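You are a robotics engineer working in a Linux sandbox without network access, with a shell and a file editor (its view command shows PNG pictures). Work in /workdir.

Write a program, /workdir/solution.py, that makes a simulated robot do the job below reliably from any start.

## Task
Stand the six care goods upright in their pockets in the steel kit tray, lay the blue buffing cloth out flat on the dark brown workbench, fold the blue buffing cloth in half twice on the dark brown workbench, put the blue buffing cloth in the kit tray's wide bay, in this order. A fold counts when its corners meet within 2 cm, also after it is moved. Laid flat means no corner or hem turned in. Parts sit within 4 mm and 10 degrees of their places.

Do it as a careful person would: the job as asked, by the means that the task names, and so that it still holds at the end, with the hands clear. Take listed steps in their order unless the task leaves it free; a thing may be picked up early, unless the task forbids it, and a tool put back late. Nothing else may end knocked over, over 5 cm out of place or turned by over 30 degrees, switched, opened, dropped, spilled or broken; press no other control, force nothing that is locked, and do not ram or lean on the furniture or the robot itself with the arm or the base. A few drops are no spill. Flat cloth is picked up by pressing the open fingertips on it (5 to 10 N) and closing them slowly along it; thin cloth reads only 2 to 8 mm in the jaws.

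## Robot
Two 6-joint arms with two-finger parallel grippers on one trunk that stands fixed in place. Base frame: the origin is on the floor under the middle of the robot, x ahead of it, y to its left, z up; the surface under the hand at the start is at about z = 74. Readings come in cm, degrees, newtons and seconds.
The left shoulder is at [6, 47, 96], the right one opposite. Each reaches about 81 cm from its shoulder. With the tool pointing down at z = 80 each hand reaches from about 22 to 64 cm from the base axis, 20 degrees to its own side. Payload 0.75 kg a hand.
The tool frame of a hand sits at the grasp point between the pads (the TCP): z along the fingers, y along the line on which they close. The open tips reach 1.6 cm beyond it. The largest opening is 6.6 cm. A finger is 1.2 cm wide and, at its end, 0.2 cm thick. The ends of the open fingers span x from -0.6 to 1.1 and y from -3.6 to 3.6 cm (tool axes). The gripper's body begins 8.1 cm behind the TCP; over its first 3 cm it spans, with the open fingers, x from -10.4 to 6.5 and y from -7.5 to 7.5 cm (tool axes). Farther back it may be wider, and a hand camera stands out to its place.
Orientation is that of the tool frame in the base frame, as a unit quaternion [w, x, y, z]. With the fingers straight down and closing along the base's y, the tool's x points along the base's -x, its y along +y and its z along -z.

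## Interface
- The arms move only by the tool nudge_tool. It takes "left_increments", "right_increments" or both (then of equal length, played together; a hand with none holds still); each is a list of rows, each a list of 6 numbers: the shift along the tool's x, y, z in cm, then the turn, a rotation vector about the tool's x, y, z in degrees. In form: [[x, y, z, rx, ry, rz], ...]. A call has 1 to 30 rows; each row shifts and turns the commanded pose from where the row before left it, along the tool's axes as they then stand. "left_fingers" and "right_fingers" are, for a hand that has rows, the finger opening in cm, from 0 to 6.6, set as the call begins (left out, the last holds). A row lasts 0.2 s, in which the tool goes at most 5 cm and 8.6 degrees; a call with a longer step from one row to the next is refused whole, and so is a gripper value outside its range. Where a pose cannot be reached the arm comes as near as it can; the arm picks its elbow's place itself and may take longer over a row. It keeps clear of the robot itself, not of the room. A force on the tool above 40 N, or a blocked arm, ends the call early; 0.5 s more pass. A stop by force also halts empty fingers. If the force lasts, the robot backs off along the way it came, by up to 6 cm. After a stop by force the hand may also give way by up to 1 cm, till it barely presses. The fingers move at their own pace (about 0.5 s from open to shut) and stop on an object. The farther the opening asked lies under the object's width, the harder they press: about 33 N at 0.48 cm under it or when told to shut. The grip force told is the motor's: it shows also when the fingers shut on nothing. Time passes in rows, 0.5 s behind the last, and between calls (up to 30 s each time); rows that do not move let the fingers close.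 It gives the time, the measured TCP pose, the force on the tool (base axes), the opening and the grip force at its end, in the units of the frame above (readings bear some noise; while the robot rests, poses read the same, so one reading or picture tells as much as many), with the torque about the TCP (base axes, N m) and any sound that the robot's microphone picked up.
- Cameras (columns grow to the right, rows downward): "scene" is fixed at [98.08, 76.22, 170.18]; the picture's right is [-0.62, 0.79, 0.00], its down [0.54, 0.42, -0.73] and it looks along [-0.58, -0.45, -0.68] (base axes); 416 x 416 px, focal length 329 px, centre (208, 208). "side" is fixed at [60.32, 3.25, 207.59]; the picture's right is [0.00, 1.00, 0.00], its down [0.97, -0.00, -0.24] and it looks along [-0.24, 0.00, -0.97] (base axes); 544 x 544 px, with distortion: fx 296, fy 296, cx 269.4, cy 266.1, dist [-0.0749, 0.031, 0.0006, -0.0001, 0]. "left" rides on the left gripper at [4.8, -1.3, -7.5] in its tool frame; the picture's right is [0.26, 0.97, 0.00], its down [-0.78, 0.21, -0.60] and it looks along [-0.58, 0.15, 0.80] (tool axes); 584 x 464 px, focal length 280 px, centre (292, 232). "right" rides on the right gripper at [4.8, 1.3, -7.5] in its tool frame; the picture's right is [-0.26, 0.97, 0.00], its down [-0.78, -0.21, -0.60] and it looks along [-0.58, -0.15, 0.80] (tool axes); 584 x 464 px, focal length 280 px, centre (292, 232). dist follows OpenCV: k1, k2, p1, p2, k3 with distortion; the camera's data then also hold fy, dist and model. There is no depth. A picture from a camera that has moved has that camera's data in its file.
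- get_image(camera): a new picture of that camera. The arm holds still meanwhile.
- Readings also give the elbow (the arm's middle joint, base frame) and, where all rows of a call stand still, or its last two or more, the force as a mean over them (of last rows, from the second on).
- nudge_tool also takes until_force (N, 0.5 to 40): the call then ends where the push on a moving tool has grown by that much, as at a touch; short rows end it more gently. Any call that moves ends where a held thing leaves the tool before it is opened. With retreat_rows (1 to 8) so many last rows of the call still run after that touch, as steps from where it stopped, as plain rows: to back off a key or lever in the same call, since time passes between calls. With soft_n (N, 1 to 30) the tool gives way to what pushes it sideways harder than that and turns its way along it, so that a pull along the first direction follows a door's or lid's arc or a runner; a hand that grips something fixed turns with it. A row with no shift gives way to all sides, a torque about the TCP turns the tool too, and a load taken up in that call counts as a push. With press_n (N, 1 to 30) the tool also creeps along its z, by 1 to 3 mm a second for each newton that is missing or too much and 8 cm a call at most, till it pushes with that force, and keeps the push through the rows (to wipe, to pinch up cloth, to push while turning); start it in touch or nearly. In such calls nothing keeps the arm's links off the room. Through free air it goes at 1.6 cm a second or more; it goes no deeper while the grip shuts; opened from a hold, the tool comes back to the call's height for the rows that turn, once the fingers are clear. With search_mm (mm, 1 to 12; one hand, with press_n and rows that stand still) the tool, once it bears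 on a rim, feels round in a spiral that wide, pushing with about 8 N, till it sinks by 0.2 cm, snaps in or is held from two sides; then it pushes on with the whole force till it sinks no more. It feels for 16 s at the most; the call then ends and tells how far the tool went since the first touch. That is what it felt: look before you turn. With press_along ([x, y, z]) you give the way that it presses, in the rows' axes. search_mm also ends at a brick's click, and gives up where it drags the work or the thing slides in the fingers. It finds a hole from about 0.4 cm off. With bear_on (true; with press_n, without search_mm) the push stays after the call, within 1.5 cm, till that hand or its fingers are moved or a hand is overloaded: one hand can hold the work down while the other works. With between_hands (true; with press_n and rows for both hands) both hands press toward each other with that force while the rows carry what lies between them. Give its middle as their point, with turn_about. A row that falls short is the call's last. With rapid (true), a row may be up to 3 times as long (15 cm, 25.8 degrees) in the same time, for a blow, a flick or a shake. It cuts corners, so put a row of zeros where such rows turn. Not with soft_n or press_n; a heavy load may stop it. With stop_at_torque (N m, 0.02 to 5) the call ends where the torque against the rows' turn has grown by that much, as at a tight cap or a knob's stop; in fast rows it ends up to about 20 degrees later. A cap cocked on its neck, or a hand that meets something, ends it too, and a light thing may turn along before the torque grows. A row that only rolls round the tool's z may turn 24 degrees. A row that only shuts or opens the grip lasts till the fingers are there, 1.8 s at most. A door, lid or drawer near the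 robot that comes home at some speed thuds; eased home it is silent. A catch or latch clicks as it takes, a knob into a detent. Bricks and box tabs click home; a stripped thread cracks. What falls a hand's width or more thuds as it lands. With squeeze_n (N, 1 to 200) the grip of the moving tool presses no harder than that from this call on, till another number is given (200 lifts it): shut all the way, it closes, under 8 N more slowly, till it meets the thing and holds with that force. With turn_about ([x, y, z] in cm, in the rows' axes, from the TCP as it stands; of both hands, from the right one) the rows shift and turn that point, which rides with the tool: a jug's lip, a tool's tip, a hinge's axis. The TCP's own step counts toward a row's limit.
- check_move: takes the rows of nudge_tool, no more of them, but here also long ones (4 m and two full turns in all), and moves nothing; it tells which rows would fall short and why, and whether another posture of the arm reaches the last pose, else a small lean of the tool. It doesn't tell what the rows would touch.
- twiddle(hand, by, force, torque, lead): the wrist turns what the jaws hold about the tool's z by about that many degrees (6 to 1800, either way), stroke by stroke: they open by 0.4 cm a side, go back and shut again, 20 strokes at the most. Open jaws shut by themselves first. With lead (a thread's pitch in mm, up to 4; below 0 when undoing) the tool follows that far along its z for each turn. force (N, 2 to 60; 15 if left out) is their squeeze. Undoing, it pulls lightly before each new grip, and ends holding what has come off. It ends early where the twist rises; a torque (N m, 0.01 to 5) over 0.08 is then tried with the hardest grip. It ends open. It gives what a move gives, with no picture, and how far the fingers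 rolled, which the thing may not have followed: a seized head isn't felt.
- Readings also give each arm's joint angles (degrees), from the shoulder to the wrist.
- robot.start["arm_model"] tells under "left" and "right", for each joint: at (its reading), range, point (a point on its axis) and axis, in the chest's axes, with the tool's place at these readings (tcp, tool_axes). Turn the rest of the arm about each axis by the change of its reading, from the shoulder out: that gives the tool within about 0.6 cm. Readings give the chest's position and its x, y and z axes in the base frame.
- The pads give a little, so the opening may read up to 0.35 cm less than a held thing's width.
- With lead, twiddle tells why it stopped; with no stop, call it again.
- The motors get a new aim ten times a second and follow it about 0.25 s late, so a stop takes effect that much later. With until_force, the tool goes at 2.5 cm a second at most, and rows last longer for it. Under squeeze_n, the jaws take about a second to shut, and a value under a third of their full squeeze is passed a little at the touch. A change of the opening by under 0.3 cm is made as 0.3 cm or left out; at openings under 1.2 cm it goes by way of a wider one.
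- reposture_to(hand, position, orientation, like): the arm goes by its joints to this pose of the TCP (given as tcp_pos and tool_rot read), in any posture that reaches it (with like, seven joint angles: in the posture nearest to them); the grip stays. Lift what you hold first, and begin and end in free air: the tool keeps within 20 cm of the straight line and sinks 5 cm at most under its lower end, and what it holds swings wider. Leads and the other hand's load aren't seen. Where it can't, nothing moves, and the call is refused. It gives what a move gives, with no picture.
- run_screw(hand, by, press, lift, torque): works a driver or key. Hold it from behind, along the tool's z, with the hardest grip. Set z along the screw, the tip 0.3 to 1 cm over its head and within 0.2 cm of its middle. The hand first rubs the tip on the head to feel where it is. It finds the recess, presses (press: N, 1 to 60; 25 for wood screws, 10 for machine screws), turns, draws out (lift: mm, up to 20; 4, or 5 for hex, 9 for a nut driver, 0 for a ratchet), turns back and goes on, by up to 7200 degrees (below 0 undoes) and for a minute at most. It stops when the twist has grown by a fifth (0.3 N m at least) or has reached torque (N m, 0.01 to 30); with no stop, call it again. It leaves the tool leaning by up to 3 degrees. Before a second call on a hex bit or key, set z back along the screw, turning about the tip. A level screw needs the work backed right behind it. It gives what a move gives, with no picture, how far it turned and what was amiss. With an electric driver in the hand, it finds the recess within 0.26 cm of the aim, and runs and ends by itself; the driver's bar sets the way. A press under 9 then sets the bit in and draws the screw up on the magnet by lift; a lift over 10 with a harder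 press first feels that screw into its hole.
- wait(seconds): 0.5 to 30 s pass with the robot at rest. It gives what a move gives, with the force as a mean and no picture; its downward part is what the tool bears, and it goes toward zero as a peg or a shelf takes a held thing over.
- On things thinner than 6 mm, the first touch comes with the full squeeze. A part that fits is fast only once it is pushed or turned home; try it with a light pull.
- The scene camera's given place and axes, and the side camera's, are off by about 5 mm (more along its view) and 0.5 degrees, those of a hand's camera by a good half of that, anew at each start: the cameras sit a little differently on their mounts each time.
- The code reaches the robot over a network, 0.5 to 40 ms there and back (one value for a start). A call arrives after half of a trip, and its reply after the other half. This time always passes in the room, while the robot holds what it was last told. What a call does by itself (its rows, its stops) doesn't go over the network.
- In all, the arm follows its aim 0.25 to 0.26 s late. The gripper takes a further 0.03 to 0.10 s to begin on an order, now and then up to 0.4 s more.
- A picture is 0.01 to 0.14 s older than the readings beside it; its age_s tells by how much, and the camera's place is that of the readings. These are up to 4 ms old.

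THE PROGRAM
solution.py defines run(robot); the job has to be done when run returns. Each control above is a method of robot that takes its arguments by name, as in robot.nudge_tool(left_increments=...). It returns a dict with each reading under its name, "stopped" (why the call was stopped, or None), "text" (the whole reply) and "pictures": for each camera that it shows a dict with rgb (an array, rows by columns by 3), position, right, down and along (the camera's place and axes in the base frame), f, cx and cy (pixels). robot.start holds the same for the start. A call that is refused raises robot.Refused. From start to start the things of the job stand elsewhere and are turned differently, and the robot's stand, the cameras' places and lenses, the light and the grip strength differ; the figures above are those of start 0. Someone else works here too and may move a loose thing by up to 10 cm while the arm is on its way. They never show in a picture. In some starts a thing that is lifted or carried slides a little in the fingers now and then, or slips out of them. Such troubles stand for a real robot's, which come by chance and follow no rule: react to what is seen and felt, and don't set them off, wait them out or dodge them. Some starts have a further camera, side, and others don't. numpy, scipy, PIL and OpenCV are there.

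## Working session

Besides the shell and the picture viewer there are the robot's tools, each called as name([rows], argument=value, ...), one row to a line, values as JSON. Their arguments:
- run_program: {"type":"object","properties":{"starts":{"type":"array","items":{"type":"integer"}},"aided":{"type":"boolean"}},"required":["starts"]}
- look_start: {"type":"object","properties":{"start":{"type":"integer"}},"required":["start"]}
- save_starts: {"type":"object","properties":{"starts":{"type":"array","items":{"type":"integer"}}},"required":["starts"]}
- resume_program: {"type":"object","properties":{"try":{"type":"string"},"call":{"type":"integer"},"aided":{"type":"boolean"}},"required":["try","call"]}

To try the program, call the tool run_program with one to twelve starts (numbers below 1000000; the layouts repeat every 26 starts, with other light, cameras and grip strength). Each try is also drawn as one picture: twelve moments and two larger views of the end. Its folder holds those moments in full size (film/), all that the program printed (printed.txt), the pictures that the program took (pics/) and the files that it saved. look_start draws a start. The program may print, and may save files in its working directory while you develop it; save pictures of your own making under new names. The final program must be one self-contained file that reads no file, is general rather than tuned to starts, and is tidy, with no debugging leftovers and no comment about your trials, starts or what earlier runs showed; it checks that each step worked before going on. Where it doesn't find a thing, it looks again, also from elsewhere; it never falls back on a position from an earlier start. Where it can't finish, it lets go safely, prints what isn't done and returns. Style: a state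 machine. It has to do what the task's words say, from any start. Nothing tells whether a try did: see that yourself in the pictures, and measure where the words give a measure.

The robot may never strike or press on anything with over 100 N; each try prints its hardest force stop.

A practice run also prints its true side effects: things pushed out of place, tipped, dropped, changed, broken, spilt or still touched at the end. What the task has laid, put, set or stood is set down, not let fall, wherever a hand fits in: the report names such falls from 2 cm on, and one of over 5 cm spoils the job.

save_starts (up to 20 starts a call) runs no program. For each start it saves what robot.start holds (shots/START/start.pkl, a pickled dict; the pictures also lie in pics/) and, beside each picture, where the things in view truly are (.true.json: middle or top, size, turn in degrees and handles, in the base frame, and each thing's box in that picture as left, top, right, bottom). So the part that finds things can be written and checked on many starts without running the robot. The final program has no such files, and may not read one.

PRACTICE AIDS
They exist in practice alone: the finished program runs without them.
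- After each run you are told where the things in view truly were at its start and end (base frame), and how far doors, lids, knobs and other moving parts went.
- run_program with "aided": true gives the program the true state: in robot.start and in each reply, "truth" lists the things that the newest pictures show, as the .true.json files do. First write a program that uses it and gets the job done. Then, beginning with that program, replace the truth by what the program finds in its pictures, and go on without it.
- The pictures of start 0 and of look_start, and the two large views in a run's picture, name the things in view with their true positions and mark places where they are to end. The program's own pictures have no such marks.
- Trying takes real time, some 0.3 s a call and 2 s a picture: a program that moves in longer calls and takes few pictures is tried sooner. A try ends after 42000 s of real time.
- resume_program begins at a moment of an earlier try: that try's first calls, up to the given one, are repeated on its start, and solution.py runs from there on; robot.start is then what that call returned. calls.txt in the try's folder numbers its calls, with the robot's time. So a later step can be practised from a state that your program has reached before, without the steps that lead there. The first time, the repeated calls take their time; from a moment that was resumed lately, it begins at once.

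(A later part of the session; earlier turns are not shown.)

```bash
cd /workdir && ls && wc -l src/*.py && cat mk.sh
```

```text
an.py
bak
ck
dry.py
exp
fit1.pkl
fit1.py
fit2.pkl
fit2.py
fit3.py
fit4.py
lay.py
look.sh
mk.sh
mkstate.py
mont.py
multi.sh
off.py
pdiag.py
pics
plan_test.py
runs
shots
show.sh
sidecrop.py
sim.py
sm.sh
solution.py
src
start0
t.py
t1.py
t2.py
tsheet.py
two.py
v
variants.txt
z.py
   181 src/a_base.py
   192 src/b_cam.py
   370 src/c_arm.py
   289 src/d_tray.py
    36 src/dev.py
    86 src/dev2.py
   111 src/dev3.py
   224 src/e_goods.py
   334 src/f_plan.py
   108 src/g_sheet.py
   275 src/h_hold.py
   264 src/i_lay.py
   384 src/j_job.py
   262 src/k_cloth.py
  3116 total
#!/bin/bash
cat "$@" > solution.py; python3 -c "import ast;ast.parse(open('solution.py').read())"
```

```bash
cd /workdir && cat src/a_base.py src/c_arm.py
```

```text
import collections
import copy
import functools
import itertools

import cv2
import numpy as np
from scipy import ndimage, optimize, spatial
from scipy.spatial.transform import Rotation

UP = np.array([0.0, 0.0, 1.0])
BENCH = 74.0
TIP = 1.6
OPEN = 6.6


# ---------------------------------------------------------------- geometry

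def vec(*values):
    return np.array(values, float)


def unit(v):
    v = np.asarray(v, float)
    return v / max(np.linalg.norm(v), 1e-9)


def norm(v):
    return float(np.linalg.norm(v))


def wrap(angle, period=360.0):
    return (angle + period / 2) % period - period / 2


def heading(v):
    return float(np.degrees(np.arctan2(v[1], v[0])))


def direction(angle):
    return vec(np.cos(np.radians(angle)), np.sin(np.radians(angle)), 0.0)


def turn(rotvec):
    """Rotation matrix of a rotation vector in degrees."""
    return cv2.Rodrigues(np.radians(np.asarray(rotvec, float)).reshape(3, 1))[0]


def turn_of(matrix):
    """Rotation vector in degrees of a rotation matrix."""
    return Rotation.from_matrix(matrix).as_rotvec(degrees=True)


def about_z(angle):
    return turn([0.0, 0.0, angle])


def from_quaternion(q):
    return Rotation.from_quat([q[1], q[2], q[3], q[0]]).as_matrix()


def to_quaternion(matrix):
    x, y, z, w = Rotation.from_matrix(matrix).as_quat()
    return [float(w), float(x), float(y), float(z)]


def pointing_down(yaw, lean=0.0, lean_to=None):
    """Tool axes with the camera facing `yaw`, the fingers leaning by `lean` toward heading `lean_to`."""
    toward = direction(yaw if lean_to is None else lean_to)
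    return turn(lean * np.cross(toward, UP)) @ about_z(yaw) @ np.diag([-1.0, 1.0, -1.0])


class Pose:
    """A rigid frame: position p and axes R (columns)."""

    def __init__(self, p, R):
        self.p = np.array(p, float)
        self.R = np.array(R, float)

    def __matmul__(self, other):
        return Pose(self.p + self.R @ other.p, self.R @ other.R)

    def inverse(self):
        return Pose(-self.R.T @ self.p, self.R.T)

    def apply(self, points):
        return np.asarray(points, float) @ self.R.T + self.p

    def local(self, points):
        return (np.asarray(points, float) - self.p) @ self.R

    def shifted(self, shift):
        return Pose(self.p + shift, self.R)

    def moved(self, twist):
        """Shifted by twist[:3] and turned about its origin by twist[3:], in the base's axes."""
        return Pose(self.p + twist[:3], turn(twist[3:]) @ self.R)

    def twist_to(self, other):
        return np.concatenate([other.p - self.p, turn_of(other.R @ self.R.T)])

    def toward(self, other, share):
        return self.moved(share * self.twist_to(other))


class Kinematics:
    """One arm's six joints, from the model that the robot gives."""

    def __init__(self, model, chest):
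        used = [i for i, axis in enumerate(model["axis"]) if norm(axis) > 0.5]
        self.used = used
        self.at = np.array(model["at"])[used]
        self.limits = np.array(model["range"])[used]
        self.points = chest.apply(np.array(model["point"])[used])
        self.axes = np.array([unit(chest.R @ model["axis"][i]) for i in used])
        tool_axes = Rotation.from_matrix(np.array(model["tool_axes"]).T).as_matrix()
        self.tool = chest @ Pose(model["tcp"], tool_axes)
        self.shoulder = self.points[1]
        wrist = self.points[4] + self.axes[4] * ((self.points[5] - self.points[4]) @ self.axes[4])
        self.wrist = self.tool.local(wrist)
        self.upper, self.fore = self.points[2] - self.shoulder, wrist - self.points[2]

    def chain(self, q):
        """The tool's pose and each joint's point and axis at joint angles q."""
        R, p = np.eye(3), np.zeros(3)
        points, axes = np.empty((6, 3)), np.empty((6, 3))
        for i in range(6):
            points[i], axes[i] = R @ self.points[i] + p, R @ self.axes[i]
            step = turn(axes[i] * (q[i] - self.at[i]))
            R, p = step @ R, step @ (p - points[i]) + points[i]
        return Pose(p, R) @ self.tool, points, axes

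    def forward(self, q):
        return self.chain(q)[0]

    def jacobian(self, q):
        """The tool's pose, and its shift (cm) and turn (degrees) for a degree of each joint."""
        tool, points, axes = self.chain(q)
        return tool, np.vstack([np.radians(np.cross(axes, tool.p - points)).T, axes.T])

    def inverse(self, pose, seed):
        """Joint angles near `seed` that reach `pose`, or None."""
        q = np.array(seed, float)
        for _ in range(40):
            tool, jacobian = self.jacobian(q)
            miss = tool.twist_to(pose)
            if np.abs(miss).max() < 0.002:
                return q
            step = np.linalg.solve(jacobian.T @ jacobian + 1e-5 * np.eye(6), jacobian.T @ miss)
            q += step * min(1.0, 25.0 / np.abs(step).max())
        return None

    def posture(self, wrists):
        """The first three joints' angles, with the elbow up, for places of the wrist."""
        reach = wrists - self.shoulder
        upper, fore, length = norm(self.upper), norm(self.fore), np.linalg.norm(reach, axis=-1)
        climb = lambda v: np.degrees(np.arctan2(v[2], v[:2] @ unit(self.fore[:2])))
        angle = lambda cosine: np.degrees(np.arccos(np.clip(cosine, -1, 1)))
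        swing = wrap(np.degrees(np.arctan2(reach[..., 1], reach[..., 0])) - heading(self.fore))
        rise = 90 - angle(reach[..., 2] / length)
        at_shoulder = angle((upper ** 2 + length ** 2 - fore ** 2) / (2 * upper * length))
        bend = angle((length ** 2 - upper ** 2 - fore ** 2) / (2 * upper * fore))
        return self.at[:3] + np.stack([swing * np.sign(self.axes[0][2]), climb(self.upper) - rise - at_shoulder,
                                       bend - climb(self.upper) + climb(self.fore)], -1)

    def solve(self, pose, seed):
        """Joint angles for `pose` with the elbow up and the wrist bent down, the roll nearest to the seed's."""
        reach = pose.apply(self.wrist) - self.shoulder
        if not 12 < norm(reach) < norm(self.upper) + norm(self.fore) - 0.05:
            return None
        q = np.append(self.posture(pose.apply(self.wrist)), self.at[3:])
        q[3] = 0.0
        _, _, axes = self.chain(q)
        forward = axes[3] * np.sign(axes[3] @ reach)
        under = np.cross(axes[2], forward)
        fingers = pose.R[:, 2]
        q[3] = np.degrees(np.arctan2(fingers @ np.cross(axes[3], under), fingers @ under))
        q[4] = np.degrees(np.arccos(np.clip(fingers @ forward, -1, 1)))
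        tool, _, axes = self.chain(q)
        q[5] = seed[5] + wrap(q[5] + turn_of(pose.R @ tool.R.T) @ axes[5] - seed[5])
        return self.inverse(pose, q)


# ---------------------------------------------------------------- arms

class Trouble(Exception):
    """A step did not go as planned; the job looks again and decides anew."""


class Slip(Trouble):
    """A call ended early: what was held left the hand, or the hand met something."""


def box_points(xs, ys, zs):
    return np.array([(x, y, z) for x in xs for y in ys for z in zs], float)


def finger_points(side, opening):
    """Corners of one finger in the tool frame."""
    sections = ((TIP, -0.25, 0.95, 0.0, 0.2), (-3.1, -1.85, 1.9, 0.3, 2.2), (-5.9, -2.8, 2.7, 0.3, 2.4))
    return np.vstack([box_points((x0, x1), (side * (opening / 2 + y0), side * (opening / 2 + y1)), (z,))
                      for z, x0, x1, y0, y1 in sections])


GRIPPER = np.vstack([finger_points(-1, OPEN), finger_points(1, OPEN),
                     box_points((-10.4, 6.5), (-7.5, 7.5), (-8.1, -11.1))])


def finger_edges(opening):
    """Points on the fingertips' outline as the hand's camera sees it: points, tangents, outward directions."""
    rows = []
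    for side in (-1, 1):
        y = opening / 2 + 0.013
        for start, along, length, outward in (
                (vec(0.855, side * y, TIP), vec(-1, 0, 0), 1.015, vec(0, -side, 0)),
                (vec(-0.16, side * y, TIP), vec(-0.341, side * 0.089, -1), 4.5, vec(0, -side, 0)),
                (vec(0.855, side * (y + 0.153), TIP), vec(0.202, side * 0.427, -1), 3.5, vec(1, 0, 0))):
            rows += [(start + along * length * share, unit(along), outward) for share in np.linspace(0.15, 0.85, 14)]
    return [np.array(column) for column in zip(*rows)]


class Arm:
    """One arm: where it is read, where it truly is, and what to command to bring it somewhere.

    `errors` are the calibrated faults of the chain from the base to the camera: six joint offsets,
    the last link's shift and turn, and the base's shift and tilt."""

    ERROR_SPREAD = vec(1.2, 0.8, 0.5, 3, 3, 3, 0.3, 0.3, 0.4, 0.35, 0.35, 0.35, 0.9, 0.9, 0.4, 0.7, 0.7)
    JOINT_MARGIN = vec(5, 0.7, 5, 5, 5, 5)
    JOINT_PLAY = vec(0.08, 0.08, 0.08, 0.2, 0.25, 0.3)

    def __init__(self, side, start):
        self.side = side
        self.sign = 1 if side == "left" else -1
        chest = Pose(start["chest position"], Rotation.from_matrix(np.array(start["chest axes"]).T).as_matrix())
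        self.model = Kinematics(start["arm_model"][side], chest)
        self.shoulder = self.model.shoulder
        self.note(start)
        self.given_mount = self.read.inverse() @ View(start["pictures"][side]).pose
        self.mount = self.given_mount
        self.errors = np.zeros(len(self.ERROR_SPREAD))
        self.command, self.aim, self.goal = self.read, self.q.copy(), self.q.copy()
        self.drift = np.zeros(6)
        self.give = np.column_stack([(0, 0.16, 0.19, 0.5, 0.5, 0), (0.24, 0.55, 0.45, 0.17, 0.15, 0.23)])
        self.give_doubt = [np.diag(vec(sag, 0.15) ** 2) for sag in (0.01, 0.04, 0.04, 0.3, 0.3, 0.01)]

    def note(self, reply):
        self.read = Pose(reply[self.side + "_tcp_pos"], from_quaternion(reply[self.side + "_tool_rot"]))
        joints = np.array(reply[self.side + "_joint angles"])[self.model.used]
        finer = self.model.inverse(self.read, joints)
        self.q = finer if finer is not None and np.abs(finer - joints).max() < 0.5 else joints
        self.force = np.array(reply[self.side + "_wrist_force"], float)
        self.opening = reply[self.side + "_opening"]
        self.grip = reply[self.side + "_gripper_force"]

    # true poses

    def base_fault(self, errors):
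        tilt = turn([errors[15], errors[16], 0.0])
        return Pose(errors[12:15] + self.shoulder - tilt @ self.shoulder, tilt)

    def camera_at(self, q, errors=None):
        """The camera's true pose at joint readings q, and its twist for a unit of each error."""
        errors = self.errors if errors is None else errors
        tool, points, axes = self.model.chain(q + errors[:6])
        camera = tool @ self.given_mount.moved(errors[6:12])
        spin = lambda axes, about: np.vstack([np.radians(np.cross(axes, camera.p - about)).T, axes.T])
        slide = lambda axes: np.vstack([axes.T, np.zeros((3, 3))])
        slope = np.hstack([spin(axes, points), slide(tool.R.T), spin(tool.R.T, camera.p),
                           slide(np.eye(3)), spin(np.eye(3)[:2], self.shoulder)])
        return self.base_fault(errors) @ camera, slope

    def last_link(self):
        return self.given_mount.moved(self.errors[6:12]) @ self.mount.inverse()

    def tool_at(self, q):
        return self.base_fault(self.errors) @ self.model.forward(q + self.errors[:6]) @ self.last_link()

    @property
    def tool(self):
        return self.tool_at(self.q)

    def joints_for(self, pose, seed=None):
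        """Joint readings at which the tool truly stands at `pose`, or None if that is out of easy reach."""
        plain = self.base_fault(self.errors).inverse() @ pose @ self.last_link().inverse()
        q = self.model.solve(plain, (self.goal if seed is None else seed) + self.errors[:6])
        if q is None:
            return None
        q = q - self.errors[:6]
        low, high = self.model.limits.T + np.outer((1, -1), self.JOINT_MARGIN)
        easy = (q > low).all() and (q < high).all() and q[2] > 18 and q[4] > 8 and abs(q[3]) < 110
        return q if easy else None

    def viewpoints(self, point, distances, clear=85.0):
        """Joints at which the camera looks at a point from behind the fingers, the nearest and steepest first."""
        outward = heading(point - self.shoulder)
        for distance, yaw, lean in itertools.product(distances, (0, -50, 50, -100, 100), (0, 12, 24, -15)):
            R = pointing_down(outward + yaw, lean)
            tool = Pose(point - R @ self.mount.apply(distance * unit((0, -0.28, 1))), R)
            q = self.joints_for(tool, np.zeros(6))
            if q is not None and tool.apply(GRIPPER)[:, 2].min() > clear and tool.p[0] > 22:
                yield q

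    # sag and friction

    def loads(self, q):
        """Rough gravity torque on each joint."""
        tool, points, axes = self.model.chain(q)
        masses = ((0.8, (points[1] + points[2]) / 2, 1), (0.6, (points[2] + points[4]) / 2, 2),
                  (0.9, points[4] + (tool.p - points[4]) * 0.42 - tool.R[:, 0], 5))
        torque = np.zeros(6)
        for mass, centre, last in masses:
            lever = np.cross(centre - points[:last + 1], UP)
            torque[:last + 1] -= 0.0981 * mass * (lever * axes[:last + 1]).sum(1)
        return torque

    def aim_for(self, q, drift):
        """Joint command that brings the joints to q, when they last moved the way of `drift` (-1 to 1)."""
        return q - self.give[:, 0] * self.loads(q) + self.give[:, 1] * drift

    def learn_give(self, moved):
        """Refine sag and friction from where the joints came to rest in free air."""
        loads = self.loads(self.q)
        for i in np.flatnonzero(moved & (np.abs(self.drift) > 0.95)):
            feature = vec(loads[i], -self.drift[i])
            doubt = self.give_doubt[i]
            gain = doubt @ feature / (feature @ doubt @ feature + 0.25 ** 2)
            self.give[i] += gain * np.clip(self.q[i] - self.aim[i] - self.give[i] @ feature, -0.8, 0.8)
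            self.give_doubt[i] = doubt - np.outer(gain, feature @ doubt)

    def row_to(self, aim):
        """The row that takes the command to the joint aim."""
        pose = self.model.forward(aim)
        step = self.command.inverse() @ pose
        self.command, self.aim = pose, aim
        return [float(v) for v in (*step.p, *turn_of(step.R))]

    def rows_along(self, joints):
        rows = []
        for q in joints:
            self.drift = np.clip(self.drift + (q - self.goal) / 0.15, -1, 1)
            self.goal = q
            rows.append(self.row_to(self.aim_for(q, self.drift)))
        return rows

    def line(self, poses, step, count=None, seed=None):
        """Joints along straight lines from the present goal through the poses, or None."""
        q = self.goal if seed is None else seed
        here, joints = self.tool_at(q), []
        for pose in poses:
            pieces = count or self.pieces(here, pose, step)
            for share in np.arange(1, pieces + 1) / pieces:
                q, before = self.joints_for(here.toward(pose, share), q), q
                if q is None or np.abs(q - before).max() > 40:
                    return None
                joints.append(q)
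            here = pose
        return joints

    @staticmethod
    def pieces(here, there, step):
        twist = here.twist_to(there)
        return max(1, int(np.ceil(max(norm(twist[:3]) / step, norm(twist[3:]) / min(7.0, 3.5 * step)))))

    def sweep(self, q, seed=None):
        """Joints along a straight line in joint space, in steps that a row allows."""
        start = self.goal if seed is None else seed
        probes = [self.model.forward(start + (q - start) * share) for share in np.linspace(0, 1, 7)]
        count = 6 * max(norm(a.twist_to(b)[:3]) / 3.8 for a, b in zip(probes, probes[1:]))
        count = int(np.ceil(max(count, 6 * max(norm(a.twist_to(b)[3:]) / 7 for a, b in zip(probes, probes[1:])), 1)))
        return [start + (q - start) * share for share in np.arange(1, count + 1) / count]


class Body:
    """The robot: moves of one or both arms, grips and pictures."""

    def __init__(self, robot):
        self.robot = robot
        self.left, self.right = Arm("left", robot.start), Arm("right", robot.start)
        self.arms = (self.left, self.right)
        self.fixed_cameras = [name for name in ("side", "scene") if name in robot.start["pictures"]]
        self.bench_tints = {}

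    def other(self, arm):
        return self.right if arm is self.left else self.left

    def note(self, reply):
        for arm in self.arms:
            arm.note(reply)

    def synchronise(self, arm, lift=0.0):
        """Make the command a known pose again, close to where the arm stands."""
        for rise in (lift, lift + 1.5, lift + 4.0):
            q = arm.model.inverse(arm.read.shifted(rise * UP), arm.q)
            if q is None:
                continue
            aim = arm.aim_for(q, np.zeros(6))
            pose = arm.model.forward(aim)
            like = np.insert(aim, 2, 0.0).tolist()
            try:
                self.note(self.robot.reposture_to(hand=arm.side, position=pose.p.tolist(),
                                                  orientation=to_quaternion(pose.R), like=like))
            except self.robot.Refused:
                continue
            arm.command, arm.aim, arm.goal, arm.drift = pose, aim, q, np.zeros(6)
            return
        arm.goal, arm.drift = arm.q.copy(), np.zeros(6)
        arm.aim = arm.aim_for(arm.q, arm.drift)
        arm.command = arm.model.forward(arm.aim)

    def send(self, rows, fingers=None, **options):
        """Play rows, given for each arm, together; raises Slip if a call ends early."""
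        length = max(len(own) for own in rows.values())
        for first in range(0, length, 30):
            call = dict(options)
            for arm, own in rows.items():
                call[arm.side + "_increments"] = (own + [[0.0] * 6] * (length - len(own)))[first:first + 30]
                if fingers is not None:
                    call[arm.side + "_fingers"] = float(fingers)
            try:
                reply = self.robot.nudge_tool(**call)
                self.note(reply)
                stopped = reply["stopped"] or next((key for key in reply if "out of reach" in key), None)
            except self.robot.Refused as refusal:
                stopped = str(refusal)
            if stopped:
                for arm in rows:
                    self.synchronise(arm, 0.5)
                raise Slip(stopped)

    def follow(self, joints, fingers=None, free=True, **options):
        """Take each arm along its list of joint readings."""
        before = {arm: arm.q for arm in joints}
        self.send({arm: arm.rows_along(path) for arm, path in joints.items()}, fingers, **options)
        if free:
            for arm in joints:
                arm.learn_give(np.abs(arm.q - before[arm]) > 1.5)

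    def move(self, arm, poses, step=3.0, fingers=None, free=True):
        """Take the tool along straight lines through the poses."""
        joints = arm.line(poses, step)
        if joints is None:
            raise Trouble("the %s hand cannot go there" % arm.side)
        self.follow({arm: joints}, fingers, free)

    def move_both(self, poses, step=3.0, fingers=None, free=True):
        """Take several tools along straight lines through their poses, in step with each other."""
        joints = {arm: [arm.goal] for arm in poses}
        for stage in zip(*poses.values()):
            count = max(arm.pieces(arm.tool_at(joints[arm][-1]), pose, step) for arm, pose in zip(poses, stage))
            for arm, pose in zip(poses, stage):
                part = arm.line([pose], step, count, joints[arm][-1])
                if part is None:
                    raise Trouble("the %s hand cannot go there" % arm.side)
                joints[arm] += part
        self.follow({arm: path[1:] for arm, path in joints.items()}, fingers, free)

    def travel(self, arm, q, clear=87.0, fingers=None):
        """Swing the arm by its joints to q, raising it on the way so that the gripper stays above `clear`."""
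        lowest = lambda joints: arm.tool_at(joints).apply(GRIPPER)[:, 2].min()
        clear = min(clear, lowest(arm.goal) - 0.3, lowest(q) - 0.3)
        for raised in (0, 6, 12, 18, 26, 36):
            middle = (arm.goal + q) / 2 - vec(0, raised, 0, 0, 0, 0)
            path = arm.sweep(middle) + arm.sweep(q, middle) if raised else arm.sweep(q)
            if min(lowest(joints) for joints in path) >= clear:
                break
        self.follow({arm: path}, fingers)

    def park(self, arm):
        """Take the hand up and out to its own side."""
        pose = Pose(vec(24, 66 * arm.sign, 106), pointing_down(45 * arm.sign))
        if norm(arm.tool.p - pose.p) > 5:
            self.rise(arm)
            self.travel(arm, arm.joints_for(pose, np.zeros(6)))

    def rise(self, arm, clear=85.0):
        """Lift the hand straight up until the whole gripper is above `clear`."""
        tool = arm.tool_at(arm.goal)
        lacking = clear - tool.apply(GRIPPER)[:, 2].min()
        if lacking > 0.5:
            joints = arm.line([tool.shifted(lacking * UP)], 2.5) or arm.sweep(arm.goal - vec(0, lacking * 1.2, 0, 0, 0, 0))
            self.follow({arm: joints}, free=False)

    def settle(self, arms, tolerance, tries=4):
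        """Work against friction until each tool is within `tolerance` of its goal."""
        for _ in range(tries):
            rows = {}
            for arm in arms:
                miss = arm.goal - arm.q
                if norm(arm.tool.apply([0, 0, 3]) - arm.tool_at(arm.goal).apply([0, 0, 3])) > tolerance:
                    turned = (np.abs(miss) > 0.12) & (miss * arm.drift < 0)
                    wanted = np.where(turned, np.sign(miss), arm.drift)
                    aim = arm.aim + np.clip(miss, -3, 3) * 0.9 + 0.6 * arm.give[:, 1] * (wanted - arm.drift)
                    arm.drift = wanted
                    rows[arm] = [arm.row_to(aim)]
            if not rows:
                return
            self.send(rows)

    def fingers(self, arms, opening, **options):
        """Open or shut the fingers, with the joints eased first so that the jolt does not move them on."""
        for arm in arms:
            arm.drift = np.zeros(6)
        self.send({arm: [arm.row_to(arm.aim_for(arm.goal, arm.drift))] for arm in arms})
        self.set_fingers(arms, opening, **options)

    def set_fingers(self, arms, opening, **options):
        self.send({arm: [[0.0] * 6] for arm in arms}, opening, **options)

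    def wait(self, seconds):
        self.note(self.robot.wait(seconds=seconds))

    def picture(self, camera):
        view = View(self.robot.get_image(camera=camera)["pictures"][camera])
        tints = self.bench_tints.setdefault(camera, [])
        if len(tints) < 12:
            tints += [tint for tint in [view.measure_bench()] if tint is not None]
        if tints:
            view.bench_tint = np.median(tints, axis=0)
        return view

    def look(self, arm):
        """A picture from a hand's camera at its calibrated pose, with the fingers masked."""
        view = self.picture(arm.side)
        view.q = arm.q.copy()
        view.pose = arm.camera_at(arm.q)[0]
        tool = arm.tool
        for side in (-1, 1):
            view.hide(tool.apply(finger_points(side, arm.opening)), 18 if arm.mount is arm.given_mount else 6)
        return view


def fit_mount(arm, views):
    """The camera's true place on the gripper, from the open fingers' outline in several pictures."""
    view = copy.copy(views[0])
    brightest = np.percentile([v.shade for v in views], 80, axis=0).astype(np.float32)
    points, tangents, outward = finger_edges(OPEN)
    fault = np.zeros(6)
    for reach in (24, 14, 8, 4, 3):
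        view.pose = arm.given_mount.moved(fault)
        pixels, normals = view.normals(points, tangents, outward)
        steps, values = profiles(brightest, pixels, normals, reach + 1)
        offsets, found = peaks(steps[1:-1], values[:, 2:] - values[:, :-2], 0.05, 0.4, np.diff(np.exp(values))[:, 1:])
        edges = pixels + offsets[:, None] * normals

        def misses(x):
            seen = view.pixels(arm.given_mount.moved(x).local(points))
            return ((seen - edges) * normals).sum(1)[found] / (reach / 4)

        fault = robust_fit(misses, fault, spread(0.3, 0.3, 0.4, 0.3, 0.3, 0.3))[0]
    return arm.given_mount.moved(fault)
```

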